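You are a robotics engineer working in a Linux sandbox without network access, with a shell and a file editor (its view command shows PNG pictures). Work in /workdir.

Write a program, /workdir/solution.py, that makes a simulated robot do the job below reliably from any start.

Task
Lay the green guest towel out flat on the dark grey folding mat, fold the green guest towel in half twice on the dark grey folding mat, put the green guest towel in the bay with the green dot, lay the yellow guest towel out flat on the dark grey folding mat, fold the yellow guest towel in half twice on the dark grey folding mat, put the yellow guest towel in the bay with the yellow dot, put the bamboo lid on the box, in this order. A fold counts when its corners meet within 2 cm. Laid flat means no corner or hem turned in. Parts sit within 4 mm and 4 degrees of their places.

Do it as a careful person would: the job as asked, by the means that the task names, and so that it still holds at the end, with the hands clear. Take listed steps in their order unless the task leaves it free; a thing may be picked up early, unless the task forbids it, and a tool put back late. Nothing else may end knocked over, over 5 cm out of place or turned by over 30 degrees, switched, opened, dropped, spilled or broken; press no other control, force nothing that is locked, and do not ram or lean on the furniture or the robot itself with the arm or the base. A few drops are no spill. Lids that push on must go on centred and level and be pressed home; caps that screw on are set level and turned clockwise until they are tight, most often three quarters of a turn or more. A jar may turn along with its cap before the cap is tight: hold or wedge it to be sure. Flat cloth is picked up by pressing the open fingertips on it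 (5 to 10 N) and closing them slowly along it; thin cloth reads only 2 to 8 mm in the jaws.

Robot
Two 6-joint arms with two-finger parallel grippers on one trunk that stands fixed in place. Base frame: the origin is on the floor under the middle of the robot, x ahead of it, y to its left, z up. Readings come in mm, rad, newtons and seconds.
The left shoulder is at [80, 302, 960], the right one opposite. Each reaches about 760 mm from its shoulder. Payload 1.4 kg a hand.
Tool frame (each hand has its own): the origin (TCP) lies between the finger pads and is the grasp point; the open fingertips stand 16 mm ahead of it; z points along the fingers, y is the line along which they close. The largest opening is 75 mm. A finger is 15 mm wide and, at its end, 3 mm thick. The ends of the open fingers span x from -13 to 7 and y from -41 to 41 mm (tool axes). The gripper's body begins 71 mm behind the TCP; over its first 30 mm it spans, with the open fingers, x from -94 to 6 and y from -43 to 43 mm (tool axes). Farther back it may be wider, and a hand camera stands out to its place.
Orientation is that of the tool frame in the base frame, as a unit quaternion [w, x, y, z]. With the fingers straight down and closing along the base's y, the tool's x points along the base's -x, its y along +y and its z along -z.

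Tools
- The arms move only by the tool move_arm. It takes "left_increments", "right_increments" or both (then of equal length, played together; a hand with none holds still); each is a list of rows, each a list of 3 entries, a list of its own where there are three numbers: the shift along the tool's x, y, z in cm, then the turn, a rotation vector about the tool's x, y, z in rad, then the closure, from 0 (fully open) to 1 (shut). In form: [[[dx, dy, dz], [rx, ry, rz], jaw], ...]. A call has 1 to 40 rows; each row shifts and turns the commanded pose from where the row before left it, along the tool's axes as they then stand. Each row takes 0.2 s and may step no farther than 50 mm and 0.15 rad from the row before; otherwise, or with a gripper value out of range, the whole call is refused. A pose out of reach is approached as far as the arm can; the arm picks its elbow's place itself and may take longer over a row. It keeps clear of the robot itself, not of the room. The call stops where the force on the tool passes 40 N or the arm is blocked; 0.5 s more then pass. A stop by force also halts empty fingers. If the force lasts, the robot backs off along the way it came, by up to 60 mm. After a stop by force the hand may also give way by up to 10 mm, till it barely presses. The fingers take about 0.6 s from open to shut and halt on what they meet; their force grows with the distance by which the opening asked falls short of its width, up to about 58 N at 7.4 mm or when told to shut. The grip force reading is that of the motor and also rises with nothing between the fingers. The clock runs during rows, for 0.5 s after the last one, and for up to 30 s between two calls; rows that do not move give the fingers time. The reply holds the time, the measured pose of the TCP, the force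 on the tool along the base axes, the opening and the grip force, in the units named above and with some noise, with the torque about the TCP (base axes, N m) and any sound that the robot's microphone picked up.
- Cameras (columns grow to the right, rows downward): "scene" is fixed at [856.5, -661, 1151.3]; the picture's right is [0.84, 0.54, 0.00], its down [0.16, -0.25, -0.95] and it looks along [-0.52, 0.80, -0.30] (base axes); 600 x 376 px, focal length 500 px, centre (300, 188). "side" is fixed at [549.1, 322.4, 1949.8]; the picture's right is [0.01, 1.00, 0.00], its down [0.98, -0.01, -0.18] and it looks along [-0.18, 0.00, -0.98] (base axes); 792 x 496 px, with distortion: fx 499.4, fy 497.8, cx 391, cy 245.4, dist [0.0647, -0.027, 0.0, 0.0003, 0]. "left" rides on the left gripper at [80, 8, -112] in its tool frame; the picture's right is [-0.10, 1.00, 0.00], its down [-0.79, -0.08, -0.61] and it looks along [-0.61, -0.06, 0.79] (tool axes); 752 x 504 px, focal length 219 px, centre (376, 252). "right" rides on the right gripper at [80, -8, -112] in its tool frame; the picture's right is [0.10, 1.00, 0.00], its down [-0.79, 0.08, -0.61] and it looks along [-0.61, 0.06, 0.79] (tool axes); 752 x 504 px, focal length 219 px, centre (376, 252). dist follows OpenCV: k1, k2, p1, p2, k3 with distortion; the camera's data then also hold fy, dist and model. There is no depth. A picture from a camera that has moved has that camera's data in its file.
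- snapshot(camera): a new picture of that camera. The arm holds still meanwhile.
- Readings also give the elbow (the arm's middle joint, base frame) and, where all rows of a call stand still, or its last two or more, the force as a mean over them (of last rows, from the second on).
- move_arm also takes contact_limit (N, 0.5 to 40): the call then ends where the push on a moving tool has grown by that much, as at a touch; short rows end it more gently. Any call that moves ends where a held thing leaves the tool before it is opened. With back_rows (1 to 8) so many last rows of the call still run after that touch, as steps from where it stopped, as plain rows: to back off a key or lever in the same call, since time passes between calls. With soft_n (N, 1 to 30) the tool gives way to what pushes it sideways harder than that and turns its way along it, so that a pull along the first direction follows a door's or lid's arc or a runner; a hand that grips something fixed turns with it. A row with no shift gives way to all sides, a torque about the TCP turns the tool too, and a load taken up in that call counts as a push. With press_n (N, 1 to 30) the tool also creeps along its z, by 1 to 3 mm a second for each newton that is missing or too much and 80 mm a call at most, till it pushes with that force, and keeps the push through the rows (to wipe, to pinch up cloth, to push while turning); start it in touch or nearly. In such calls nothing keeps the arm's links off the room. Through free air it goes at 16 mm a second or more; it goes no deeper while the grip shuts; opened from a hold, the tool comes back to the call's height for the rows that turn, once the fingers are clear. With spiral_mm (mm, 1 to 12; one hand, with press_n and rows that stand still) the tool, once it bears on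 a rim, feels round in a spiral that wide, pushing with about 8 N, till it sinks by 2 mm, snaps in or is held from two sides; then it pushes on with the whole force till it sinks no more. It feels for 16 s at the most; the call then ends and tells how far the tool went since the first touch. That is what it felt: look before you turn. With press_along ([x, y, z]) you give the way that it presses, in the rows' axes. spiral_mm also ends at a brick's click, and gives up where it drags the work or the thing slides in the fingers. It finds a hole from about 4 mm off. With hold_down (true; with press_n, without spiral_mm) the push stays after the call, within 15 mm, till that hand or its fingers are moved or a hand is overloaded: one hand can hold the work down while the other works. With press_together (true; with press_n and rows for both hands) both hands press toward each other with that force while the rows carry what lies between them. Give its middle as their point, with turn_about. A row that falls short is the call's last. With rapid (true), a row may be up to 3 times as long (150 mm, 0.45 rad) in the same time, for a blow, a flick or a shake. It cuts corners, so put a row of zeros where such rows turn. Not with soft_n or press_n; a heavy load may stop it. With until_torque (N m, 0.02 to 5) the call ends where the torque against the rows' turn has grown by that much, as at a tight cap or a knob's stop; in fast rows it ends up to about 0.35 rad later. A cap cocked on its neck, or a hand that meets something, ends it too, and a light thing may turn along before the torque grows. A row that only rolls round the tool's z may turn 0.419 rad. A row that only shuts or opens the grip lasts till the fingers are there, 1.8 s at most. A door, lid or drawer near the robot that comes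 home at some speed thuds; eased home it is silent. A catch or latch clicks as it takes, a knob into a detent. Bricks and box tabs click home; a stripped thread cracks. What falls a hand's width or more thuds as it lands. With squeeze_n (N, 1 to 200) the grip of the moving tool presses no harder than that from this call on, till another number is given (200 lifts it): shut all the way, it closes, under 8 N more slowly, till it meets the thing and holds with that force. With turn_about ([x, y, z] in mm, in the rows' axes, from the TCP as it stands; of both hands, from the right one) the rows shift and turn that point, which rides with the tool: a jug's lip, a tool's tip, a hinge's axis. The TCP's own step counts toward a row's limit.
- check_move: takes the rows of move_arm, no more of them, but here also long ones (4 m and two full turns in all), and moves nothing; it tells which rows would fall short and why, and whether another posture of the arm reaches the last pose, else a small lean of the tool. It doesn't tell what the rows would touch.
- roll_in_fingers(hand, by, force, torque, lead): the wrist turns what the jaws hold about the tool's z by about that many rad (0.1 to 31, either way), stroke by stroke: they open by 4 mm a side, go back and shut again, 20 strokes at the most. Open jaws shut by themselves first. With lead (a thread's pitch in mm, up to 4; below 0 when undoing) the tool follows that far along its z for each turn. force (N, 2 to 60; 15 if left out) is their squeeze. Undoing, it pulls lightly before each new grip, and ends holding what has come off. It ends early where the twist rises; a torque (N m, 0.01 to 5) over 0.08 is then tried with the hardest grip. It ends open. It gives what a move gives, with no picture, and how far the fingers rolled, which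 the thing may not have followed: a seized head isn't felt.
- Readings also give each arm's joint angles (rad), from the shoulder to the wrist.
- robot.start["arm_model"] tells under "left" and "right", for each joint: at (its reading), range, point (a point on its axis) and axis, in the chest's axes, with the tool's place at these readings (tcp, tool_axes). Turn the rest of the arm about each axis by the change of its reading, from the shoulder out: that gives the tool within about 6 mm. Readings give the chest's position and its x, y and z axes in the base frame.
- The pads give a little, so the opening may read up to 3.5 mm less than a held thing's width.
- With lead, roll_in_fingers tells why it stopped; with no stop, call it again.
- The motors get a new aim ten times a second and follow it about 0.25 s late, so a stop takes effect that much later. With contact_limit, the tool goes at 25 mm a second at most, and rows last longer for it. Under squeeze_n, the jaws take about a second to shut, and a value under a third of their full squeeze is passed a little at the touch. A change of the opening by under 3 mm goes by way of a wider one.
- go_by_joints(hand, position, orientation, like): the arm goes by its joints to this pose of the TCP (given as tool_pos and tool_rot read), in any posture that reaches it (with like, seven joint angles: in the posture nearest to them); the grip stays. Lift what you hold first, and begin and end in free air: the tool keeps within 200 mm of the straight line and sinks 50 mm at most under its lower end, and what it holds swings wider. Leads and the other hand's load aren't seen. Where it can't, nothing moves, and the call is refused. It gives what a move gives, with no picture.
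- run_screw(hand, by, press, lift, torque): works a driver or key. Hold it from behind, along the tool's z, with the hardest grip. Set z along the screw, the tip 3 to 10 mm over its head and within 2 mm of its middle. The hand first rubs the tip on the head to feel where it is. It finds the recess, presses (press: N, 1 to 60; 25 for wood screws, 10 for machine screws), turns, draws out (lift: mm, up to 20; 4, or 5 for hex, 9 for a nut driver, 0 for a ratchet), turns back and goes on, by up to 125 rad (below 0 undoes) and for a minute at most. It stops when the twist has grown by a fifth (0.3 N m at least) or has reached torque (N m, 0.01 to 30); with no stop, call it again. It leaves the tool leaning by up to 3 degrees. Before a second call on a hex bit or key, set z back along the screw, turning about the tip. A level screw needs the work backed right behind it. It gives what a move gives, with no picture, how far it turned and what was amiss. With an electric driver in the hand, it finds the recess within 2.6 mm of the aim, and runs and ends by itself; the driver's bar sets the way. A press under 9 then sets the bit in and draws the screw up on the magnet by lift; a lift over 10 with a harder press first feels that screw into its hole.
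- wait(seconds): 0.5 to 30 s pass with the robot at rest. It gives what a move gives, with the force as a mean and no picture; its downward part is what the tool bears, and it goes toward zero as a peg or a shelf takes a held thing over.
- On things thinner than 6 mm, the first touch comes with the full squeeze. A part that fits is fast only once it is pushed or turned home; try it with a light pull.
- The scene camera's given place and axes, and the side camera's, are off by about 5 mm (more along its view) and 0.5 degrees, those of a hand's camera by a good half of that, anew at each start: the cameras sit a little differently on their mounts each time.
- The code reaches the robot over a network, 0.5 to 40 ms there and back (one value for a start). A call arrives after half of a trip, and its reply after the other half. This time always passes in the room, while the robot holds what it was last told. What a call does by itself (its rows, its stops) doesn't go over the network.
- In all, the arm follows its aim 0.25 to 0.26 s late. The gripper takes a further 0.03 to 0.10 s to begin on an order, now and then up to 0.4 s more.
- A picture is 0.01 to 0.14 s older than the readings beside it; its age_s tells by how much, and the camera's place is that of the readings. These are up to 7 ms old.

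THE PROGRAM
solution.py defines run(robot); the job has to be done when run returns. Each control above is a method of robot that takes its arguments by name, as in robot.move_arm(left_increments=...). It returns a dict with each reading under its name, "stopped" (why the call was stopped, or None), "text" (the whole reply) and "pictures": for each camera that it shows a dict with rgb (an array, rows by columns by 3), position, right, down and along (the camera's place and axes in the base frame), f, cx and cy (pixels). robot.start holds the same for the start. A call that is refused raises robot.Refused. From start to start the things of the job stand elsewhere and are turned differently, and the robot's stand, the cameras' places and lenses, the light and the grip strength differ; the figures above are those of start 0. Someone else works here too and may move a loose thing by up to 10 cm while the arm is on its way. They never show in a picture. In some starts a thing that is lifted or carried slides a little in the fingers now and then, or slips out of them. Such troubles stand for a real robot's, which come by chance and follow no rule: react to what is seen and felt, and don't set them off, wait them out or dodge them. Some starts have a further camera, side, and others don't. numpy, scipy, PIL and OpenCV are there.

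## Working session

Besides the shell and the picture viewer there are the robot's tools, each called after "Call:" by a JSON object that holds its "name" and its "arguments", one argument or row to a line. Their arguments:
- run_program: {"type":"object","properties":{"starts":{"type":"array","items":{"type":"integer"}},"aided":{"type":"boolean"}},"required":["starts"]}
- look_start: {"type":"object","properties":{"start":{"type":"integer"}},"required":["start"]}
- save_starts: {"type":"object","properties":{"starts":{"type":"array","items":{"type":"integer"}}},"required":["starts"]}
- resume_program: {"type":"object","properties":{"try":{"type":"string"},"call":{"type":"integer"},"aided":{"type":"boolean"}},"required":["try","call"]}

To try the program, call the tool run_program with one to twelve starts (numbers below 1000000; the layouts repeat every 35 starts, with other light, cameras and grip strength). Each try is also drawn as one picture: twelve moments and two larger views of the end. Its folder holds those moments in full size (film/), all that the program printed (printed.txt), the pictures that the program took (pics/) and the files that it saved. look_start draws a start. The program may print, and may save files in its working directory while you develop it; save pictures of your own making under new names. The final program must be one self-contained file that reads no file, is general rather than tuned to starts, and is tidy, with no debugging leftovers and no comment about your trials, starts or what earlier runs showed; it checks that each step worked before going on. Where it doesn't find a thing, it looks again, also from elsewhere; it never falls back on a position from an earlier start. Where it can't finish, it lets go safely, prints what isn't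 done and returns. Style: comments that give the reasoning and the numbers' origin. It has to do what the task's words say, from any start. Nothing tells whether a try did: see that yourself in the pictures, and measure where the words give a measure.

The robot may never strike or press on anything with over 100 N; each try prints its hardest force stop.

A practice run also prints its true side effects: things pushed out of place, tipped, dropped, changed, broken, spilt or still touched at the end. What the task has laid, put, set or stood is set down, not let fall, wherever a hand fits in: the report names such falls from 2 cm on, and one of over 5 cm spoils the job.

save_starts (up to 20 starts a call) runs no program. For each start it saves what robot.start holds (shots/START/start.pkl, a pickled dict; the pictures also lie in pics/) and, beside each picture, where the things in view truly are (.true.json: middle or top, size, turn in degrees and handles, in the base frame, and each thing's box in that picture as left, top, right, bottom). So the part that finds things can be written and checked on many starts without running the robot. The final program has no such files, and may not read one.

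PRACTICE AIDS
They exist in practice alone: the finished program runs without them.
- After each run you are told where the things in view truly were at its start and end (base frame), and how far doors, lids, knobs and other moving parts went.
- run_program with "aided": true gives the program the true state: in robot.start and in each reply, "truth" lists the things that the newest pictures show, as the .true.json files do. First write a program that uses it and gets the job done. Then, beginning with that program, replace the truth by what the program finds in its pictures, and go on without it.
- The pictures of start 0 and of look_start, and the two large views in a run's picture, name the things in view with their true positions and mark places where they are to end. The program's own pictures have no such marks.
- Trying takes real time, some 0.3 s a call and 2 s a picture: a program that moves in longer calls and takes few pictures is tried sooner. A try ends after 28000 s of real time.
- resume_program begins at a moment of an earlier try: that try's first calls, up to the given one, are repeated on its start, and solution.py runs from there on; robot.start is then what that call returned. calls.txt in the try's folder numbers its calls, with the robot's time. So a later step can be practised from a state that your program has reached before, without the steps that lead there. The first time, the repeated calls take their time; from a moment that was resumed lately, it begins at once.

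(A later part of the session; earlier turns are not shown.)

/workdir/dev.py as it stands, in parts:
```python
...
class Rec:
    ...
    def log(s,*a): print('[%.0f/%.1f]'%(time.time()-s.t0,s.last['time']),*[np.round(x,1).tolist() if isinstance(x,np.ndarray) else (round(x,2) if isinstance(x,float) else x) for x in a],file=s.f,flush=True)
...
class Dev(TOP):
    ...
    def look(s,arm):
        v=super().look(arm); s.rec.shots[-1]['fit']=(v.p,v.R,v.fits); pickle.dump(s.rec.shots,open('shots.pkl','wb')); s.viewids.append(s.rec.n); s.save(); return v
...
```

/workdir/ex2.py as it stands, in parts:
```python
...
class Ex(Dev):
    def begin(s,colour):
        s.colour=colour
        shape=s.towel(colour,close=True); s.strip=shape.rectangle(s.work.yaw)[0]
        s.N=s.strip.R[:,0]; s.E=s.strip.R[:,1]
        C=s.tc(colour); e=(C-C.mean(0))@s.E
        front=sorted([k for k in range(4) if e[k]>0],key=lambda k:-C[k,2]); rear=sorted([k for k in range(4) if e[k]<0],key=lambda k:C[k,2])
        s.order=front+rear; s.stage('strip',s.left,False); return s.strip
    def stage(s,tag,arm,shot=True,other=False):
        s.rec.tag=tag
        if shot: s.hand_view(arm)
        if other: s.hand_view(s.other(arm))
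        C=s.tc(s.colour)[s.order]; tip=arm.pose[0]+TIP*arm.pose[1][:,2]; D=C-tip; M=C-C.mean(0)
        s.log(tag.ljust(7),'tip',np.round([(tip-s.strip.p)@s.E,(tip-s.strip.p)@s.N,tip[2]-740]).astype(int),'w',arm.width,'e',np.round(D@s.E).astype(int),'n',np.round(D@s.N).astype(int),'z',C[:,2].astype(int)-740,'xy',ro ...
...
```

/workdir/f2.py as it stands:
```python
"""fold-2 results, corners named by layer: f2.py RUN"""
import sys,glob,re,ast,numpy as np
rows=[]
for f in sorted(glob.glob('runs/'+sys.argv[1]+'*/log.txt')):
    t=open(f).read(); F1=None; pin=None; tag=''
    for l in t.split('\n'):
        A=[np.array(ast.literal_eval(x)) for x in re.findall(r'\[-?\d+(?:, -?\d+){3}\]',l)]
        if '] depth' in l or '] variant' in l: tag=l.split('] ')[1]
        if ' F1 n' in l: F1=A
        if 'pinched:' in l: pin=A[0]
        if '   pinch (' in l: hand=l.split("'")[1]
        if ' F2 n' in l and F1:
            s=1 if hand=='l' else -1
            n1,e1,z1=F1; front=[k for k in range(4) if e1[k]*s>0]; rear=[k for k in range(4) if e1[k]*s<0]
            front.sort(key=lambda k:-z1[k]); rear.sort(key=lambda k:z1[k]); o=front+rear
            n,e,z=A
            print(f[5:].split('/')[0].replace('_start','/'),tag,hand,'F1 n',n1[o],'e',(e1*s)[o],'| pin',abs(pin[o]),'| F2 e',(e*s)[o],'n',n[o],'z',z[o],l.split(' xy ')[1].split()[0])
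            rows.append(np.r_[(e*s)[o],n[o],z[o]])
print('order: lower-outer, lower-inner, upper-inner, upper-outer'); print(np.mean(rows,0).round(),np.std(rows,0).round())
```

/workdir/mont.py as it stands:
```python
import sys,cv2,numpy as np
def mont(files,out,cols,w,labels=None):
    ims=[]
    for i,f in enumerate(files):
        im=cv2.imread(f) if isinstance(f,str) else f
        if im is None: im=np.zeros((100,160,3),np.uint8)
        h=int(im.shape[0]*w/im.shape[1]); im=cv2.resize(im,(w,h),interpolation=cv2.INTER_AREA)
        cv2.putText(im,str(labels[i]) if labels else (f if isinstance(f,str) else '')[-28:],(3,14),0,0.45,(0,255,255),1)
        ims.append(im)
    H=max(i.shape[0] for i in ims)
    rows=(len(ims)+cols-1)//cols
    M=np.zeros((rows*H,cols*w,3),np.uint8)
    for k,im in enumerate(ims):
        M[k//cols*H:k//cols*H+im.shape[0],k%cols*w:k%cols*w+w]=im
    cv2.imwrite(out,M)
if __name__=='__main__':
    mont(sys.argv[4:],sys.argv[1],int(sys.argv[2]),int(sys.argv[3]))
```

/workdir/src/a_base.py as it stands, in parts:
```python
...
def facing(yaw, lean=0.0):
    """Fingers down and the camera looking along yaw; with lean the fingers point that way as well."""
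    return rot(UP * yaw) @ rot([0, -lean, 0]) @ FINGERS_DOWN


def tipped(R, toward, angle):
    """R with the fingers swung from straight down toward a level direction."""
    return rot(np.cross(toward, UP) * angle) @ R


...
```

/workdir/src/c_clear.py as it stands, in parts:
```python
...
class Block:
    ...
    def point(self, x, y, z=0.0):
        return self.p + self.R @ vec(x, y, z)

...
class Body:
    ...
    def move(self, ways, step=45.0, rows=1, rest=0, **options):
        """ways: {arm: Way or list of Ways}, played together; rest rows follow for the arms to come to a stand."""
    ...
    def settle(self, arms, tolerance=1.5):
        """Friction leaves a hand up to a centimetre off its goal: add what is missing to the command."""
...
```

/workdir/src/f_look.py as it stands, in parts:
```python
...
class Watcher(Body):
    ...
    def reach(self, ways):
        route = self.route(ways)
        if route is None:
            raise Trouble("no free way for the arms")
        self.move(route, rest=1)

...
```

```bash
cd /workdir; cat runs/040_start16/log.txt | cut -c1-200 | head -150
```

```text
[50/17.8] LID #19 score 1.02 doubt 0.5
[50/17.8]    est-true [0.7, 1.7] -0.45 lid-box [-16.0, -697.0] -3.0 z [740.0, 775.0] tilt 0 box [5.0, 360.0]
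[50/17.8] mat [3.0, -1.0] 0.0 work [-40.0, 105.0] 0 towel box [-0.3, 1.8] 0.04 lid [0.7, 1.7] -0.45 fits [217, 212, 90, 171, 191, 190, 100, 113, 186, 215]
[50/17.8]    work [-40.0, 105.0]
[66/24.6] ROOM #27 yellow area 0.43 depth 10.0
[73/27.5] SHAPE 1 #31 green area 0.41 whole open 0.41 top 794 at [87, 30]
[73/27.5]    choice 0.13 c3:21 h2:75
[136/42.6]    pinch ('l', 5.3, 37.7) ('r', 5.1, 49.8)
[176/48.3]    taut 147.67 170.18 -1.0
[238/60.9] SHAPE 2 #49 green area 0.86 whole open 0.83 top 774 far-left-near-right [238, 190, 253, 230] diag 306 338 at [57, -15]
[272/72.3] SHAPE 3 #60 green area 1.06 whole open 1.0 top 748 far-left-near-right [257, 251, 253, 256] diag 363 356 at [85, 4]
[322/87.1]    pinch ('l', 5.8, 46.9) ('r', 5.6, 45.4)
[327/87.1]    pinched: corners along closing line [-100, -103, 102, 104] miss [-1, 1] [-2, 0]
[394/98.1] FOLD1 #83 green size [121.8, 234.9] excess 23.63 area 0.524 yaw -5
[394/98.1]    F1 n [-15, 6, 17, -8] e [126, -126, -127, 128] z [7, 5, 12, 13] xy 256 3d 256 0.5 765
[394/98.1]    trouble the first fold is not even
[398/100.7]    work [-40.0, 105.0]
[410/105.0] ROOM #93 yellow area 0.43 depth 9.98
[417/107.9] SHAPE 4 #97 green area 0.53 whole open 0.5 top 765 at [-4, 7]
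[417/107.9]    choice 0.57 c1:23 c0:21
[448/116.6] #104 L 8 [455, 48, 768] F [-0.8, -0.5, 9.6] w 9.9 0.2 R 8 [459, -127, 765] F [-1.2, -0.2, 9.2] w 8.2 12.3 stopped in row 5 (left hand): the held thing left the tool; the commanded pose is 
[458/118.1]    closing a move ended early: stopped in row 5 (left hand): the held thing left the tool; the commanded pose is now the measured one
[472/120.8]    pinch ('l', 3.5, 59.8) ('r', 5.6, 59.8)
[498/126.5]    taut 203.62 239.86 -1.0
[533/137.1] SHAPE 5 #119 green area 0.52 whole open 0.51 top 781 at [60, -13]
[533/137.1]    choice 0.11 c3:29 h1:57
[595/154.3]    pinch ('l', 4.0, 56.7) ('r', 3.8, 60.0)
[619/159.2]    taut 171.78 200.48 -1.0
[682/172.6] SHAPE 6 #143 green area 0.81 whole open 0.79 top 770 at [62, -43]
[682/172.6]    choice 0.24 c0:31 h1:58
[714/183.4]    pinch ('l', 4.0, 46.4) ('r', 4.5, 43.6)
[737/188.4]    taut 170.01 194.21 1.0
[777/198.9] SHAPE 7 #162 green area 0.97 whole open 0.93 top 765 far-left-near-right [251, 252, 228, 248] diag 342 350 at [-20, -27]
[805/210.0] SHAPE 8 #173 green area 1.03 whole open 0.99 top 759 far-left-near-right [251, 253, 256, 256] diag 365 353 at [-25, -33]
[829/219.9] SHAPE 9 #183 green area 1.04 whole open 0.99 top 758 far-left-near-right [254, 255, 259, 257] diag 362 364 at [-24, -36]
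[851/230.7] SHAPE 10 #193 green area 1.05 whole open 0.99 top 747 far-left-near-right [259, 258, 256, 252] diag 361 365 at [-3, -12]
[900/250.1]    pinch ('l', 5.8, 46.2) ('r', 6.1, 39.8)
[903/250.1]    pinched: corners along closing line [-104, -99, 105, 101] miss [-1, 2] [0, -2]
[945/262.1] FOLD1 #216 green size [125.7, 236.6] excess 21.47 area 0.519 yaw -3
[945/262.1]    F1 n [-13, 7, 14, -8] e [130, -129, -129, 128] z [5, 3, 11, 9] xy 260 3d 260 0.5 767
[945/262.1]    trouble the first fold is not even
[947/264.8]    work [-40.0, 105.0]
[956/269.1] ROOM #226 yellow area 0.43 depth 2.5
[962/272.1] SHAPE 11 #230 green area 0.52 whole open 0.5 top 767 at [0, 12]
[962/272.1]    choice 0.43 c1:23 c0:25
[1018/287.1]    weak [(7.5, 41.5), (8.6, 9.6)]
[1023/288.2]    weak [(7.5, 40.5), (8.6, 9.5)]
[1028/289.4]    weak [(7.5, 40.4), (8.6, 8.9)]
[1033/290.5]    pinch ('l', 7.5, 40.9) ('r', 8.6, 9.8)
[1063/296.2]    taut 204.77 239.0 -1.0
[1109/310.7] SHAPE 12 #252 green area 0.48 whole open 0.45 top 769 at [71, -11]
[1109/310.7]    choice 0.23 c1:26 c0:25
[1138/321.6]    pinch ('l', 9.0, 43.3) ('r', 7.8, 47.2)
[1156/326.5]    taut 183.58 214.4 -1.0
[1188/336.5] SHAPE 13 #271 green area 0.43 whole open 0.39 top 779 at [70, 0]
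[1188/336.5]    choice 0.12 c0:30 h1:55
[1215/347.8]    pinch ('l', 8.6, 48.6) ('r', 8.8, 59.6)
[1234/352.8]    taut 149.69 185.85 -1.0
[1266/363.5] SHAPE 14 #291 green area 0.43 whole open 0.41 top 777 at [97, -20]
[1266/363.5]    choice 0.05 c1:82
[1286/372.9]    pinch ('r', 7.0, 37.0)
[1339/384.6] SHAPE 15 #305 green area 0.50 whole open 0.49 top 786 at [-37, -43]
[1339/384.6]    choice 0.2 c3:32 h1:64
[1341/384.6]    refused 17.3
[1408/400.7]    pinch ('l', 4.0, 59.7) ('r', 7.8, 47.7)
[1446/406.5]    taut 143.79 176.81 -1.0
[1501/418.9] SHAPE 16 #331 green area 0.48 whole open 0.48 top 784 at [89, -25]
[1501/418.9]    choice 0.07 c0:36
[1532/429.1]    pinch ('r', 7.2, 54.1)
[1580/440.5] SHAPE 17 #345 green area 0.53 whole open 0.51 top 777 at [-42, -30]
[1580/440.5]    choice 0.03 c1:80
[1601/449.2]    pinch ('r', 7.7, 35.9)
[1645/461.5] SHAPE 18 #359 green area 0.35 whole open 0.35 top 786 at [-80, -86]
[1645/461.5]    choice 0.07 c0:21 h1:73
[1656/466.9] #364 L 5 [432, -88, 765] F [2.2, -1.9, 12.4] w 54.7 0.0 R 5 [331, -172, 766] F [-6.0, -5.7, 19.1] w 54.6 0.1 right hand out of reach, approached as far as the arm can: row 4 (row 4: the a
[1661/467.8]    pinch ('l', 54.7, 0.2) ('r', 54.6, 0.1)
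[1661/467.8]    trouble a move ended early: out of reach
[1668/469.5] #367 L 5 [434, -83, 768] F [1.4, -3.6, 1.5] w 55.0 0.6 R 5 [331, -172, 766] F [-4.7, -4.3, 19.6] w 54.6 0.0 right hand out of reach, approached as far as the arm can: row 1 (row 1: the ar
[1680/472.9] SHAPE 19 #372 green area 0.38 whole open 0.37 top 780 at [-86, -86]
[1680/472.9]    choice 0.05 c0:22 h1:81
[1748/492.1]    pinch ('l', 4.2, 56.5) ('r', 9.1, 55.3)
[1778/498.0]    taut 148.35 179.46 -1.0
[1822/509.0] SHAPE 20 #394 green area 0.45 whole open 0.4 top 776 at [90, -62]
[1822/509.0]    choice 0.21 c3:28 c2:35
[1877/527.4]    weak [(3.7, 59.4), (7.8, 8.4)]
[1882/528.5]    weak [(3.7, 60.4), (7.8, 8.4)]
[1886/529.7]    weak [(3.7, 59.6), (7.8, 8.9)]
[1891/530.8]    pinch ('l', 3.7, 59.7) ('r', 7.8, 7.8)
[1930/539.1]    taut 269.65 297.55 1.0
[1975/550.8] SHAPE 21 #428 green area 0.77 PART open 0.76 top 764 at [-24, 8]
[1975/550.8]    choice 0.26 c1:31
[2012/563.6]    pinch ('r', 3.8, 60.3)
[2056/576.5] SHAPE 22 #447 green area 0.48 whole open 0.47 top 772 at [-36, -37]
[2056/576.5]    choice 0.2 c3:29 h0:30
[2056/576.5]    choice 0.08 c3:29
[2098/594.6]    pinch ('r', 4.2, 51.6)
[2139/606.7] SHAPE 23 #466 green area 0.77 whole open 0.74 top 763 at [-55, -24]
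[2139/606.7]    choice 0.15 c0:28 h3:53
[2142/606.7]    refused 13.86
[2144/606.7]    refused 30.02
[2234/630.5]    pinch ('l', 3.5, 60.0) ('r', 4.6, 60.1)
[2260/635.4]    taut 173.97 202.39 1.0
[2312/646.9] SHAPE 24 #495 green area 0.82 whole open 0.78 top 767 at [-45, 0]
[2312/646.9]    choice 0.63 c2:43 h3:78
[2326/653.2] #500 L 1 [480, -94, 785] F [5.2, -5.4, -0.9] w 54.7 0.0 R 1 [314, -129, 775] F [-0.2, 0.3, -0.4] w 54.7 0.0 right hand out of reach, approached as far as the arm can: row 1 (row 1: the ar
[2327/654.1]    pinch ('l', 54.7, 0.1) ('r', 54.7, 0.0)
[2327/654.1]    trouble a move ended early: out of reach
[2340/659.7] SHAPE 25 #507 green area 0.82 whole open 0.78 top 765 at [-45, 0]
[2340/659.7]    choice 0.56 c1:31 c0:35
[2392/677.6]    pinch ('l', 3.8, 60.1) ('r', 4.5, 51.7)
[2437/684.7]    taut 196.95 234.26 1.0
[2488/694.5] SHAPE 26 #528 green area 0.99 whole open 0.95 top 774 far-left-near-right [259, 261, 252, 247] diag 357 364 at [0, -3]
[2524/705.3] SHAPE 27 #539 green area 1.00 whole open 0.96 top 774 far-left-near-right [258, 259, 249, 255] diag 360 363 at [-1, -4]
[2608/725.4]    pinch ('l', 4.3, 59.6) ('r', 4.6, 39.9)
[2611/725.4]    pinched: corners along closing line [-108, -102, 95, 90] miss [-4, 2] [1, 0]
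[2642/737.3] FOLD1 #562 green size [129.7, 249.7] excess 4.22 area 0.526 yaw 2
[2642/737.3]    F1 n [6, 6, 6, -17] e [-126, 129, 124, -127] z [21, 6, 15, 33] xy 256 3d 258 0.5 773
[2689/753.7]    weak [(8.2, 12.0)]
[2694/754.8]    weak [(8.2, 11.5)]
[2697/756.0]    weak [(8.2, 11.5)]
[2700/757.1]    pinch ('r', 8.2, 11.8)
[2700/757.1]    end right way 1 flap 38.52 moved -1.17 z 10.68
[2716/762.2]    end right way 1 flap 38.52 moved 179.15 z 28.69
[2730/769.0] FOLD2 #585 green size [97.9, 79.7] excess 51.11 area 0.176 yaw 3
[2730/769.0]    F2 n [5, 3, 8, -16] e [-14, 10, -3, 7] z [23, 6, 11, 17] xy 30 3d 30 0.28 771
[2730/769.0]    trouble the second fold is not even
[2732/772.0]    work [-40.0, 105.0]
[2737/774.5] ROOM #591 yellow area 0.38 depth 243.73
[2766/788.7] ROOM #603 yellow area 0.35 depth 168.45
[2797/801.7] ROOM #614 yellow area 0.36 depth 109.68
[2828/815.0] ROOM #625 yellow area 0.36 depth 44.94
[2858/828.0] SHAPE 28 #636 green area 0.21 whole open 0.28 top 773 at [-5, -153]
[2858/828.0]    choice 0.03 c0:13 h0:118
[2899/840.2]    pinch ('l', 6.7, 43.8) ('r', 12.5, 51.6)
[2929/845.8]    taut 106.84 138.23 -1.0
[2997/863.5] SHAPE 29 #660 green area 0.25 whole open 0.28 top 813 at [97, -21]
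[2997/863.5]    choice 0.07 c0:111 h1:32
[3052/879.8]    pinch ('l', 15.8, 57.9) ('r', 3.7, 59.9)
[3097/887.7]    taut 166.58 196.71 -1.0
[3142/899.4] SHAPE 30 #684 green area 0.29 whole open 0.31 top 813 at [122, -1]
[3142/899.4]    choice 0.14 c1:38 h3:39
[3177/910.5]    pinch ('l', 9.1, 60.3) ('r', 3.5, 60.2)
[3216/917.0]    taut 157.95 181.82 1.0
[3267/927.7] SHAPE 31 #704 green area 0.31 whole open 0.3 top 798 at [-93, 37]
[3267/927.7]    choice 0.03 c3:43
[3303/938.2]    pinch ('l', 9.4, 59.5)
[3357/949.4] SHAPE 32 #719 green area 0.38 whole open 0.35 top 807 at [-22, 59]
[3357/949.4]    choice 0.13 c3:34 c1:29
[3397/961.7]    pinch ('l', 8.3, 59.9) ('r', 6.4, 39.4)
[3437/968.6]    taut 169.9 194.96 1.0
```

```bash
cd /workdir; python top.py 040 123 4 1; ls runs/040_start12 | head -100 | tr '\n' ' '
```

```text
calls.txt film film.png folds.pkl log.txt pics printed.txt s001__left.png s002__right.png s003__left.png s004__right.png s005__left.png s006__right.png s007__left.png s008__right.png s009__left.png s010__right.png s011__left.png s012__right.png s013__left.png s014__right.png s015__left.png s016__right.png s017__left.png s018__right.png s019__left.png s020__right.png s021__left.png s022__right.png s023__left.png s024__right.png s025__left.png s026__right.png s027__left.png s028__right.png s029__left.png s030__right.png s031__left.png s032__right.png s033__left.png s034__right.png s035__left.png s036__right.png s037__left.png s038__left.png s039__right.png s040__left.png s041__right.png s042__left.png s043__left.png s044__right.png s045__left.png s046__right.png s047__left.png s048__right.png s049__left.png s050__right.png s051__left.png s052__right.png s053__left.png s054__right.png s055__left.png s056__right.png s057__left.png s058__right.png s059__left.png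 s060__right.png s061__right.png s062__left.png s063__right.png s064__left.png s065__right.png s066__left.png s067__left.png s068__right.png s069__right.png s070__right.png s071__right.png s072__right.png s073__right.png s074__right.png s075__right.png s076__right.png s077__right.png s078__left.png s079__right.png s080__left.png s081__left.png s082__left.png s083__left.png s084__right.png s085__left.png s086__left.png s087__left.png s088__left.png s089__left.png s090__left.png s091__left.png s092__left.png s093__left.png 
```

View /workdir/view/a.png

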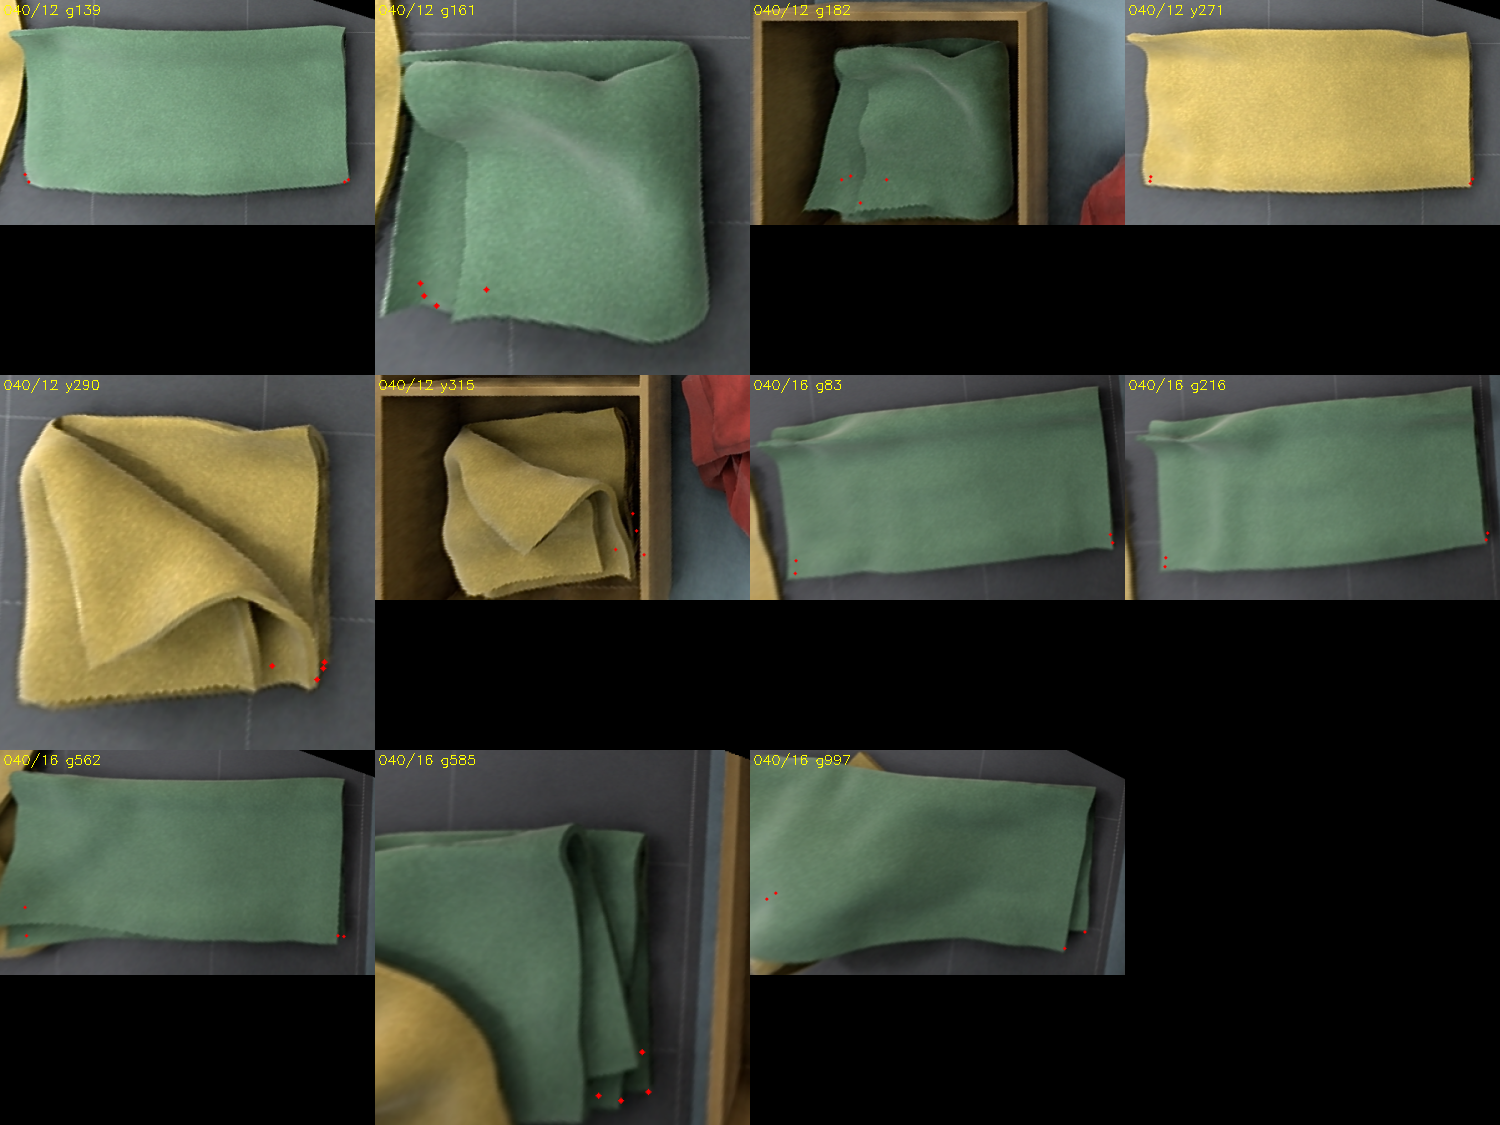

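```bash
cd /workdir; ls runs | cut -c1-3 | sort | uniq -c | tr '\n' ' '; echo; for r in 01 02; do python f2.py $r 2>/dev/null | cut -c1-200; done | tail -70
```

```text
      1 004       1 005       1 006       4 007       1 008       3 009       4 010       1 011       1 012       1 013       1 014       1 015       1 016       1 017       6 018       1 019       1 020       1 021       1 022       1 023       1 024       1 025       1 026       1 027       1 028       1 029       1 030      12 031       1 032       1 033       1 034       1 035       1 036       1 037       1 038       1 039       2 040 
order: lower-outer, lower-inner, upper-inner, upper-outer
nan nan
027/2  l F1 n [ 1  0  4 -6] e [ 126  131 -126 -131] | pin [ 99 104  96 102] | F2 e [ 22  -7 -11  -4] n [ 9 -7 -4  2] z [ 3  3 11 21] 36
order: lower-outer, lower-inner, upper-inner, upper-outer
[ 22.  -7. -11.  -4.   9.  -7.  -4.   2.   3.   3.  11.  21.] [0. 0. 0. 0. 0. 0. 0. 0. 0. 0. 0. 0.]
```

```bash
cd /workdir; for d in $(grep -l "] strip" runs/*/log.txt); do echo == $d; grep -v '^\[[0-9/.]*\] #' $d | cut -c1-170 | grep -E "variant|depth|strip|pinched|laid|open|out|end" ; done | tail -120
```

```text
== runs/032_start15/log.txt
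[5/102.0] strip   tip [116, 8, 143] w 74.8 e [11, 11, -246, -246] n [48, 46, 40, 45] z [13, 7, 5, 11] xy 257
[52/115.3] pinched tip [4, 26, 10] w 8.8 e [86, 87, -104, -100] n [46, 44, 40, 45] z [14, 7, 7, 12] xy 191
[122/125.2] open    tip [64, 29, 16] w 35.0 e [-70, -88, -116, -97] n [49, 42, 38, 56] z [3, 3, 8, 16] xy 47
[128/126.5] out     tip [90, 27, 85] w 35.0 e [-96, -114, -142, -123] n [52, 45, 41, 59] z [3, 3, 8, 16] xy 47
== runs/033_start15/log.txt
[3/102.0] strip   tip [116, 7, 143] w 74.8 e [11, 11, -246, -246] n [49, 47, 42, 47] z [13, 7, 5, 11] xy 257
[39/112.6] pinched tip [-92, 23, 13] w 8.8 e [194, 194, -19, -15] n [43, 41, 26, 32] z [13, 7, 3, 11] xy 214
[88/119.1] open    tip [65, 26, 28] w 39.4 e [46, 46, -23, 0] n [37, 35, 38, 43] z [12, 6, 34, 47] xy 69
== runs/034_start15/log.txt
[4/102.0] strip   tip [116, 8, 143] w 74.8 e [12, 12, -246, -245] n [48, 46, 41, 46] z [13, 7, 5, 11] xy 257
[54/114.9] pinched tip [-94, 26, 11] w 8.2 e [194, 194, -20, -14] n [42, 40, 22, 27] z [13, 7, 4, 10] xy 215
[80/118.2] laid    tip [47, 29, 27] w 7.8 e [52, 52, -24, -10] n [39, 37, 20, 29] z [13, 7, 36, 34] xy 79
[87/119.4] open    tip [47, 29, 29] w 39.8 e [52, 53, -31, -20] n [39, 37, 24, 33] z [13, 7, 33, 41] xy 85
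[96/120.7] out1    tip [80, 29, 37] w 39.8 e [23, 23, -38, -14] n [39, 37, 37, 39] z [11, 5, 35, 44] xy 61
[103/123.3] out2    tip [128, 29, 96] w 39.8 e [-24, -24, -86, -61] n [38, 36, 37, 38] z [11, 5, 35, 44] xy 62
[110/125.9] end     tip [166, -3, 139] w 74.8 e [-63, -63, -125, -100] n [71, 69, 69, 71] z [11, 5, 35, 44] xy 62
== runs/035_start15/log.txt
[5/102.0] strip   tip [116, 8, 143] w 74.8 e [12, 12, -246, -245] n [48, 46, 41, 46] z [13, 7, 5, 11] xy 257
[50/115.2] pinched tip [-98, 28, 9] w 8.5 e [211, 211, -7, 0] n [33, 31, 21, 28] z [13, 7, 3, 19] xy 217
[69/118.5] laid    tip [71, 31, 29] w 8.5 e [35, 35, -13, 7] n [34, 32, 20, 29] z [13, 7, 33, 41] xy 50
[74/119.7] open    tip [71, 29, 29] w 40.5 e [35, 35, 35, 43] n [35, 33, 29, 29] z [13, 7, 49, 52] xy 10
[82/121.1] out1    tip [103, 28, 39] w 40.5 e [4, 4, 11, 20] n [37, 35, 32, 30] z [11, 5, 34, 36] xy 17
[90/123.7] out2    tip [148, 28, 96] w 40.5 e [-41, -41, -31, -18] n [36, 34, 33, 32] z [9, 3, 20, 17] xy 23
[96/126.2] end     tip [166, -4, 139] w 75.1 e [-59, -59, -49, -36] n [68, 66, 65, 64] z [9, 3, 20, 17] xy 23
== runs/036_start15/log.txt
[4/102.0] strip   tip [116, 7, 143] w 74.8 e [11, 11, -246, -246] n [49, 47, 42, 47] z [13, 7, 5, 11] xy 257
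[49/114.9] pinched tip [-9, 49, 13] w 8.8 e [94, 94, -92, -87] n [36, 34, 21, 28] z [13, 7, 6, 11] xy 187
[80/120.3] laid    tip [50, 54, 20] w 8.8 e [-79, -89, -94, -72] n [44, 45, 37, 51] z [3, 5, 20, 21] xy 26
[87/121.5] open    tip [49, 53, 19] w 34.7 e [-80, -90, -95, -74] n [46, 46, 38, 53] z [3, 5, 20, 20] xy 26
[92/122.8] out     tip [77, 46, 85] w 34.7 e [-107, -117, -122, -102] n [53, 53, 45, 60] z [3, 5, 20, 20] xy 25
== runs/037_start15/log.txt
[5/102.0] strip   tip [116, 7, 143] w 74.8 e [11, 11, -246, -246] n [49, 47, 42, 47] z [13, 7, 5, 11] xy 257
[65/117.8] pinched tip [-106, 25, 9] w 6.5 e [221, 221, -16, -2] n [36, 35, 13, 28] z [13, 7, 11, 18] xy 237
[90/121.3] laid    tip [66, 30, 29] w 6.1 e [44, 44, -18, 4] n [33, 31, 14, 29] z [13, 7, 38, 43] xy 65
[97/122.5] open    tip [67, 30, 28] w 40.1 e [43, 43, 27, 34] n [32, 30, 28, 35] z [13, 7, 42, 42] xy 16
[118/128.9] end     tip [167, -5, 139] w 74.5 e [-56, -56, -64, -52] n [67, 65, 66, 68] z [11, 5, 23, 20] xy 12
== runs/038_start15/log.txt
[5/102.0] strip   tip [116, 8, 143] w 74.8 e [11, 11, -246, -246] n [48, 46, 41, 46] z [13, 7, 5, 11] xy 257
[50/112.9] pinched tip [-115, 37, 12] w 7.1 e [226, 227, -9, -3] n [25, 23, 12, 19] z [13, 7, 7, 24] xy 236
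[72/116.3] laid    tip [71, 40, 30] w 6.8 e [37, 38, -12, 4] n [22, 20, 11, 21] z [13, 7, 34, 43] xy 51
[80/117.5] open    tip [71, 39, 30] w 39.8 e [37, 37, 17, 31] n [23, 21, 23, 21] z [13, 7, 37, 39] xy 20
[98/123.9] end     tip [167, -5, 138] w 74.8 e [-59, -58, -76, -59] n [67, 65, 69, 67] z [11, 5, 29, 23] xy 18
== runs/039_start15/log.txt
[4/102.0] strip   tip [115, 7, 144] w 74.8 e [12, 12, -245, -245] n [48, 46, 41, 46] z [13, 7, 5, 11] xy 257
[71/120.0] pinched tip [-105, 12, 11] w 6.8 e [218, 219, -24, -13] n [47, 45, 25, 36] z [13, 7, 14, 20] xy 244
[87/123.4] laid    tip [63, 16, 30] w 6.5 e [51, 50, -27, -6] n [42, 40, 23, 39] z [13, 7, 39, 48] xy 79
[93/124.5] open    tip [62, 15, 30] w 40.5 e [51, 50, 25, 33] n [42, 40, 40, 44] z [13, 7, 51, 51] xy 26
[110/131.1] end     tip [166, -3, 139] w 75.1 e [-53, -53, -64, -51] n [61, 59, 62, 62] z [11, 5, 22, 19] xy 13
```

```bash
cd /workdir; head -5 runs/039_start15/calls.txt | cut -c1-200; cat runs/039_start15/log.txt | head -5; grep -n "FOLD1" runs/031_start*/log.txt | cut -c1-150; grep -A1 -h "FOLD1" runs/031_start*/log.txt | grep F1 | cut -c1-150; ls runs/039_start15; cat solution.py; sed -n 1,60p runs/031_start15/log.txt | cut -c1-160
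```

```text
1 1.4 s move_arm
2 1.4 s snapshot
3 1.5 s snapshot
4 8.3 s move_arm
5 8.3 s snapshot
[4/102.0] strip   tip [115, 7, 144] w 74.8 e [12, 12, -245, -245] n [48, 46, 41, 46] z [13, 7, 5, 11] xy 257
[70/120.0]    pinch ('l', 6.8, 41.4)
[71/120.0] pinched tip [-105, 12, 11] w 6.8 e [218, 219, -24, -13] n [47, 45, 25, 36] z [13, 7, 14, 20] xy 244
[87/123.4] laid    tip [63, 16, 30] w 6.5 e [51, 50, -27, -6] n [42, 40, 23, 39] z [13, 7, 39, 48] xy 79
[93/124.5] open    tip [62, 15, 30] w 40.5 e [51, 50, 25, 33] n [42, 40, 40, 44] z [13, 7, 51, 51] xy 26
runs/031_start1/log.txt:12:[323/110.2] FOLD1 #68 green size [128.1, 254.2] excess 5.15 area 0.527 yaw 0
runs/031_start11/log.txt:25:[590/191.1] FOLD1 #124 green size [127.5, 255.5] excess 2.46 area 0.528 yaw -1
runs/031_start11/log.txt:88:[1307/447.2] FOLD1 #282 yellow size [127.0, 255.3] excess 4.15 area 0.526 yaw 1
runs/031_start14/log.txt:49:[998/291.1] FOLD1 #183 green size [131.5, 254.9] excess 5.86 area 0.544 yaw 0
runs/031_start14/log.txt:124:[2313/680.8] FOLD1 #431 yellow size [127.6, 254.3] excess 5.43 area 0.526 yaw 1
runs/031_start15/log.txt:12:[299/100.9] FOLD1 #66 green size [127.2, 253.5] excess 2.47 area 0.522 yaw 0
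runs/031_start15/log.txt:43:[1020/306.9] FOLD1 #195 yellow size [128.2, 253.9] excess 5.29 area 0.528 yaw -2
runs/031_start19/log.txt:23:[550/170.9] FOLD1 #116 green size [125.3, 243.0] excess 17.92 area 0.521 yaw 4
runs/031_start19/log.txt:55:[1237/372.5] FOLD1 #248 yellow size [127.7, 253.9] excess 5.69 area 0.524 yaw 3
runs/031_start2/log.txt:13:[330/118.3] FOLD1 #78 green size [128.5, 253.8] excess 2.75 area 0.527 yaw 0
runs/031_start20/log.txt:53:[885/313.5] FOLD1 #213 green size [127.2, 257.7] excess 4.94 area 0.531 yaw -1
runs/031_start20/log.txt:80:[1435/471.7] FOLD1 #313 yellow size [128.0, 253.6] excess 3.38 area 0.527 yaw 0
runs/031_start24/log.txt:29:[617/206.7] FOLD1 #122 green size [123.0, 226.0] excess 23.16 area 0.509 yaw 1
runs/031_start24/log.txt:63:[1247/422.6] FOLD1 #252 yellow size [129.2, 251.8] excess 6.09 area 0.528 yaw 0
runs/031_start3/log.txt:13:[356/127.7] FOLD1 #80 green size [129.7, 254.5] excess 2.27 area 0.533 yaw 1
runs/031_start5/log.txt:65:[985/344.1] FOLD1 #216 green size [128.8, 254.1] excess 5.51 area 0.531 yaw 0
runs/031_start7/log.txt:34:[663/203.6] FOLD1 #133 green size [129.2, 253.0] excess 5.66 area 0.529 yaw 2
runs/031_start7/log.txt:133:[1467/499.6] FOLD1 #346 yellow size [127.3, 253.4] excess 3.97 area 0.523 yaw 0
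runs/031_start9/log.txt:28:[526/184.8] FOLD1 #122 green size [129.3, 247.6] excess 6.38 area 0.519 yaw 1
[323/110.2]    F1 n [-2, -5, 3, 4] e [129, -127, -129, 127] z [10, 4, 9, 16] xy 257 3d 257 0.51 764
[590/191.1]    F1 n [-4, -4, 3, 4] e [130, -129, -129, 129] z [4, 4, 8, 8] xy 259 3d 259 0.49 764
[1307/447.2]    F1 n [1, -3, -3, 5] e [-132, -125, 131, 126] z [3, 11, 12, 3] xy 262 3d 262 0.5 758
[998/291.1]    F1 n [2, -1, 0, -1] e [-128, 131, 127, -130] z [3, 5, 15, 8] xy 261 3d 261 0.5 755
[2313/680.8]    F1 n [-1, -3, -2, 5] e [-131, -127, 130, 127] z [4, 13, 7, 3] xy 261 3d 261 0.51 759
[299/100.9]    F1 n [1, -4, 1, 3] e [129, -129, -128, 129] z [7, 5, 11, 13] xy 257 3d 257 0.5 765
[1020/306.9]    F1 n [-5, 2, 2, 2] e [130, 127, -130, -127] z [4, 8, 9, 3] xy 260 3d 260 0.5 764
[550/170.9]    F1 n [-7, 13, 8, -15] e [-129, 127, 130, -128] z [6, 7, 3, 3] xy 260 3d 260 0.49 771
[1237/372.5]    F1 n [-9, 5, 0, 3] e [-131, -125, 131, 125] z [9, 3, 5, 10] xy 262 3d 262 0.51 762
[330/118.3]    F1 n [-4, -4, 2, 6] e [130, -127, -131, 127] z [7, 6, 13, 11] xy 261 3d 261 0.5 765
[885/313.5]    F1 n [5, -3, -9, 6] e [-133, -124, 131, 126] z [4, 11, 18, 3] xy 264 3d 264 0.52 759
[1435/471.7]    F1 n [4, 1, 0, -5] e [-128, 129, 128, -130] z [3, 4, 10, 8] xy 259 3d 259 0.5 755
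[617/206.7]    F1 n [-2, -2, -6, 9] e [131, -126, -132, 126] z [4, 3, 8, 8] xy 263 3d 263 0.49 766
[1247/422.6]    F1 n [0, 0, 0, -1] e [-129, -127, 129, 128] z [10, 4, 3, 9] xy 258 3d 258 0.5 757
[356/127.7]    F1 n [1, -2, -3, 4] e [128, -127, -129, 127] z [7, 6, 19, 13] xy 257 3d 257 0.5 765
[985/344.1]    F1 n [2, -1, 0, -1] e [-130, -128, 128, 129] z [4, 12, 9, 3] xy 259 3d 259 0.51 757
[663/203.6]    F1 n [1, -4, 1, 2] e [128, -130, -128, 131] z [7, 3, 9, 14] xy 261 3d 261 0.5 764
[1467/499.6]    F1 n [-2, -4, 3, 4] e [129, -128, -130, 129] z [10, 9, 3, 5] xy 260 3d 260 0.51 754
[526/184.8]    F1 n [0, 1, 0, -1] e [128, 129, -129, -128] z [9, 3, 10, 16] xy 257 3d 257 0.49 768
calls.txt
film
film.png
log.txt
pics
printed.txt
s001__left.png
s002__right.png
s003_strip_left.png
s004_pinched_left.png
s005_laid_left.png
s006_open_left.png
s007_end_left.png
s008_end_right.png
shots.pkl
solution.py
states.pkl
import sys; sys.path.insert(0,'/workdir')
from dev import *
def run(robot):
    Dev(robot).work_through()
[0/0.0] depth 35.0
[46/17.9] mat [3.0, -5.0] 1.5 work [40.0, 45.0] 0 towel box [-1.0, 1.5] 0.07 lid [-0.3, 2.3] 0.04 fits [208, 206, 153, 125, 142, 170, 66, 87, 182, 176]
[47/17.9]    work [40.0, 85.0]
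[80/31.1]    pinch ('r', 4.1, 58.2)
[120/40.8] SHAPE 1 #32 green area 0.44 whole open 0.44 top 793
[120/40.8]    choice 0.35 c2:34 c3:22
[161/55.6]    pinch ('l', 4.1, 58.0) ('r', 3.1, 46.3)
[189/62.9]    taut 226.47 255.0
[217/73.5] SHAPE 2 #49 green area 1.01 whole open 0.97 top 751 sides [255, 250, 245, 248] diag 356 350
[255/89.3]    pinch ('l', 7.5, 5.9) ('r', 7.5, 8.7)
[258/89.3]    pinched: corners along closing line [-103, -104, 101, 102] miss [-4, 0] [-3, -4]
[299/100.9] FOLD1 #66 green size [127.2, 253.5] excess 2.47 area 0.522 yaw 0
[299/100.9]    F1 n [1, -4, 1, 3] e [129, -129, -128, 129] z [7, 5, 11, 13] xy 257 3d 257 0.5 765
[334/114.9]    pinch ('l', 8.2, 41.2)
[335/114.9]    pinched: corners along closing line [98, -102, -96, 97] miss [-1, 2]
[369/125.1] FOLD2 #84 green size [134.4, 130.0] excess 5.83 area 0.281 yaw 10
[369/125.1]    F2 n [4, -17, 4, 10] e [3, -18, -2, 17] z [3, 15, 21, 3] xy 44 3d 45 0.28 772
[369/125.1]    stow 0.02 [0.0, 0.0, -1.0] [0.0, 0.0, -1.0]
[401/134.6]    pinch ('l', 14.6, 53.6)
[424/138.4]    over bay #91 n [-11, 11, 11, -12] e [0, -11, 2, 10] z [102, 134, 125, 86] xy 31 3d 57 0.15 913
[458/148.1]    stowed #98 n [5, -13, 0, 9] e [3, -15, 0, 12] z [11, 17, 28, 9] xy 34 3d 35 0.28 776
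[458/148.1]    off bay [1.0, -2.4]
[458/148.1]    work [40.0, 45.0]
[467/153.5] SHAPE 3 #104 yellow area 0.23 PART open 0.26 top 805
[467/153.5]    choice 0.02 c1:16
[523/168.1]    pinch ('r', 9.5, 53.5)
[584/180.1] SHAPE 4 #116 yellow area 0.33 whole open 0.32 top 794
[584/180.1]    choice 0.02 c0:37 h2:24
[584/180.1]    choice 0.01 c0:37
[616/190.8]    pinch ('r', 9.2, 57.1)
[699/207.7] SHAPE 5 #128 yellow area 0.35 whole open 0.34 top 799
[699/207.7]    choice 0.1 c0:23 h1:36
[735/219.9]    pinch ('l', 4.1, 38.4) ('r', 11.2, 56.5)
[776/226.5]    taut 137.55 164.29
[823/239.5] SHAPE 6 #148 yellow area 0.57 whole open 0.54 top 815
[823/239.5]    choice 0.46 c0:27 c3:33
[851/250.7]    pinch ('l', 3.1, 52.2) ('r', 4.1, 47.8)
[880/258.2]    taut 224.44 255.0
[908/267.3] SHAPE 7 #166 yellow area 0.99 whole open 0.96 top 754 sides [244, 244, 255, 251] diag 359 344
[928/277.0] SHAPE 8 #175 yellow area 1.02 whole open 0.98 top 751 sides [253, 246, 255, 255] diag 360 354
[975/295.4]    pinch ('l', 7.5, 7.0) ('r', 4.4, 58.4)
[979/295.4]    pinched: corners along closing line [-104, 102, 94, -100] miss [-3, 0] [-1, -1]
[1020/306.9] FOLD1 #195 yellow size [128.2, 253.9] excess 5.29 area 0.528 yaw -2
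[1020/306.9]    F1 n [-5, 2, 2, 2] e [130, 127, -130, -127] z [4, 8, 9, 3] xy 260 3d 260 0.5 764
[1049/316.5]    pinch ('l', 8.5, 44.2)
[1050/316.5]    pinched: corners along closing line [103, 95, -97, -94] miss [-3, 0]
[1085/326.7] FOLD2 #209 yellow size [131.3, 129.2] excess 5.7 area 0.271 yaw 14
[1085/326.7]    F2 n [6, 4, 0, -10] e [-5, 13, 0, -9] z [3, 3, 19, 13] xy 26 3d 28 0.27 773
[1085/326.7]    stow 0.03 [0.0, 0.0, -1.0] [0.0, 0.0, -1.0]
[1119/336.7]    pinch ('l', 12.9, 53.3)
[1141/340.2]    over bay #217 n [-3, 1, 2, 0] e [-11, 15, 2, -7] z [101, 85, 131, 129] xy 26 3d 49 0.16 918
[1175/350.0]    stowed #224 n [4, 12, -5, -12] e [-8, 17, -1, -7] z [9, 12, 24, 18] xy 33 3d 34 0.28 786
[1175/350.0]    off bay [2.0, -0.6]
[1184/356.0] LID #228 score 1.06 doubt 0.76
[1184/356.0]    est-true [-1.3, 1.6] -0.08 lid-box [9.0, -697.0] 1.0 z [740.0, 775.0] tilt 0 box [5.0, 360.0]
[1197/366.2]    knob 23.5
[1200/367.3]    hand [381.5, -384.2, 812.6] F [-1.7, 0.8, -3.0] w 23.5
[1200/367.3]    est-true [-23.2, 695.2] -0.93 lid-box [4.0, -694.0] 1.0 z [774.0, 816.0] tilt 1 box [5.0, 360.0]
[1238/375.7]    hand [402.9, -4.0, 810.5] F [1.8, 0.4, -1.9] w 23.5
[1238/375.7]    est-true [-45.3, 316.5] 0.07 lid-box [36.0, -316.0] 0.0 z [775.0, 811.0] tilt 0 box [5.0, 360.0]
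```

```bash
cd /workdir; cat > ex3.py <<'EOF'
"""fold-2 experiments: scooping the end"""
from ex2 import *
class Ex3(Ex):
    def low(s,spot,R,way,width,height=0.):
        """TCP with the lower fingertip's outer edge at spot"""
        sgn=-np.sign(R[:,1]@way)
        return at(spot,TABLE+height)-R@vec(-3,sgn*(width/2+3),16.5)
    def scoop(s,arm,way,depth=45,tilt=0.8,width=36,push=5,slide=42,lean=0.,trace=True):
        strip=s.strip; s.obstacles=[]
        edge=strip.point(strip.half[0]-depth,0)-strip.half[1]*way
        R=tipped(facing(strip.yaw,lean),way,tilt)
        def W(d,h,**k): return {arm:Way(s.low(edge+d*way,R,way,width,h),R,**k)}
        s.reach(W(-18,70,width=width)); s.look(arm)
        s.move(W(-18,14),step=30); s.settle([arm],1.0)
        s.move(W(-18,0,push=push),step=9,rest=1); s.stage('down',arm); s.log('F',arm.force)
        if trace:
            for d in np.linspace(-18,slide-18,3)[1:]:
                s.move(W(d,0),step=8,rest=1); s.stage('in%d'%d,arm); s.log('F',arm.force)
        else: s.move(W(slide-18,0),step=8,rest=1); s.stage('in',arm)
        s.move({arm:Way(width=0,push=0)},rest=1); s.stage('shut',arm)
        s.move({arm:Way(arm.goal[0]+25*UP)},step=10); s.stage('up',arm)
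        return R
EOF
cat > solution.py <<'EOF'
import sys; sys.path.insert(0,'/workdir')
from ex3 import *
def run(robot):
    s=Ex3(robot,('031_start15',66)); s.begin('green')
    s.log(s.strip.p,s.strip.yaw)
    s.scoop(s.right,s.E)
EOF
```

```text
(no output)
```

Call:
{"name": "resume_program", "arguments": {
  "try": "031_start15",
  "call": 66,
  "aided": true
}}

```text
start 15: the program crashed; ended at 112 s after 16 calls; force stops 1, the hardest at 40 N; side effects: none; picture: runs/041_start15/film.png
truly, at the start (base frame, mm): green guest towel middle [417.0, 90.0, 757.0], its own corners [[418.0, 142.0, 743.0], [342.0, 99.0, 743.0], [415.0, -33.0, 748.0], [541.0, 163.0, 771.0]], 44% lying open; dark grey folding mat top [365.0, -45.0, 740.0], turned -90.0 degrees; bay with the green dot top [285.0, 315.0, 746.0], turned -90.0 degrees; yellow guest towel middle [327.0, -171.0, 755.0], its own corners [[372.0, -160.0, 743.0], [284.0, -226.0, 743.0], [316.0, -111.0, 749.0], [436.0, -76.0, 743.0]], 44% lying open; bay with the yellow dot top [455.0, 315.0, 746.0], turned -90.0 degrees; bamboo lid middle [379.0, -382.0, 758.0], turned -89.0 degrees; bamboo towel box middle [370.0, 315.0, 767.0], turned -90.0 degrees
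truly, at the end (base frame, mm): green guest towel middle [433.0, 30.0, 747.0], its own corners [[490.0, 158.0, 747.0], [484.0, -99.0, 745.0], [489.0, -99.0, 751.0], [492.0, 158.0, 753.0]], 50% lying open; dark grey folding mat top [365.0, -45.0, 740.0], turned -90.0 degrees; bay with the green dot top [285.0, 315.0, 746.0], turned -90.0 degrees; yellow guest towel middle [303.0, -244.0, 761.0], its own corners [[341.0, -202.0, 743.0], [377.0, -223.0, 747.0], [377.0, -201.0, 749.0], [172.0, -206.0, 761.0]], 26% lying open; bay with the yellow dot top [455.0, 315.0, 746.0], turned -90.0 degrees; bamboo lid middle [379.0, -382.0, 758.0], turned -89.0 degrees; bamboo towel box middle [370.0, 315.0, 767.0], turned -90.0 degrees; blue t-shirt middle [677.0, -278.0, 780.0], its own corners (two of the hem, then the upper outer ends) [[688.0, -275.0, 789.0], [644.0, -416.0, 781.0], [689.0, -306.0, 840.0], [536.0, -181.0, 743.0]], the middle of its top edge [581.0, -266.0, 768.0], 15% lying open; red t-shirt middle [380.0, 578.0, 770.0], its own corners (two of the hem, then the upper outer ends) [[333.0, 743.0, 750.0], [397.0, 658.0, 810.0], [508.0, 621.0, 751.0], [281.0, 671.0, 782.0]], the middle of its top edge [443.0, 428.0, 752.0], 19% lying open
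Traceback (most recent call last):
  File "solution.py", line 6, in run
    s.scoop(s.right,s.E)
    ~~~~~~~^^^^^^^^^^^^^
  File "/workdir/ex3.py", line 18, in scoop
    s.move(W(d,0),step=8,rest=1); s.stage('in%d'%d,arm); s.log('F',arm.force)
    ~~~~~~^^^^^^^^^^^^^^^^^^^^^^
  File "src", line 624, in move
    self.play({arm: commands_along(arm, path) for arm, path in paths.items()}, rest, options)
    ~~~~~~~~~^^^^^^^^^^^^^^^^^^^^^^^^^^^^^^^^^^^^^^^^^^^^^^^^^^^^^^^^^^^^^^^^^^^^^^^^^^^^^^^^
  File "src", line 660, in play
    raise Trouble(f"a move ended early: {why}")
dev.Trouble: a move ended early: stopped in row 4 (right hand): the force on the tool passed its limit at 40 N (the readings are from after the stop); the commanded pose is now the measured one
```

```bash
cd /workdir; cat runs/041_start15/log.txt | cut -c1-220; cat mont.py; python -c "
from mont import mont; import cv2,glob
fs=sorted(glob.glob('runs/041_start15/s0*.png')); mont([cv2.imread(f) for f in fs],'view/a.png',3,500,[f.split('/')[-1] for f in fs])"
```

```text
[4/102.0] strip   tip [116, 8, 143] w 74.8 e [12, 11, -246, -246] n [48, 46, 41, 46] z [13, 7, 5, 11] xy 257
[4/102.0] [437.1, 28.0, 740.0] 0.02
[12/108.3] down    tip [-133, 12, 11] w 36.0 e [260, 260, 3, 3] n [44, 42, 37, 42] z [13, 7, 5, 11] xy 257
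[12/108.3] F [-0.2, -1.2, 6.4]
[14/109.6] in3     tip [-130, 13, 10] w 36.0 e [257, 257, 0, 0] n [43, 41, 36, 41] z [13, 7, 5, 11] xy 257
[14/109.6] F [-1.0, -8.6, 9.3]
[16/111.0] #81 R 4 [452, -99, 765] F [0.3, -1.3, 0.1] w 36.0 0.0 stopped in row 4 (right hand): the force on the tool passed its limit at 40 N (the readings are from after the stop); the commanded pose is now the me
import sys,cv2,numpy as np
def mont(files,out,cols,w,labels=None):
    ims=[]
    for i,f in enumerate(files):
        im=cv2.imread(f) if isinstance(f,str) else f
        if im is None: im=np.zeros((100,160,3),np.uint8)
        h=int(im.shape[0]*w/im.shape[1]); im=cv2.resize(im,(w,h),interpolation=cv2.INTER_AREA)
        cv2.putText(im,str(labels[i]) if labels else (f if isinstance(f,str) else '')[-28:],(3,14),0,0.45,(0,255,255),1)
        ims.append(im)
    H=max(i.shape[0] for i in ims)
    rows=(len(ims)+cols-1)//cols
    M=np.zeros((rows*H,cols*w,3),np.uint8)
    for k,im in enumerate(ims):
        M[k//cols*H:k//cols*H+im.shape[0],k%cols*w:k%cols*w+w]=im
    cv2.imwrite(out,M)
if __name__=='__main__':
    mont(sys.argv[4:],sys.argv[1],int(sys.argv[2]),int(sys.argv[3]))
```

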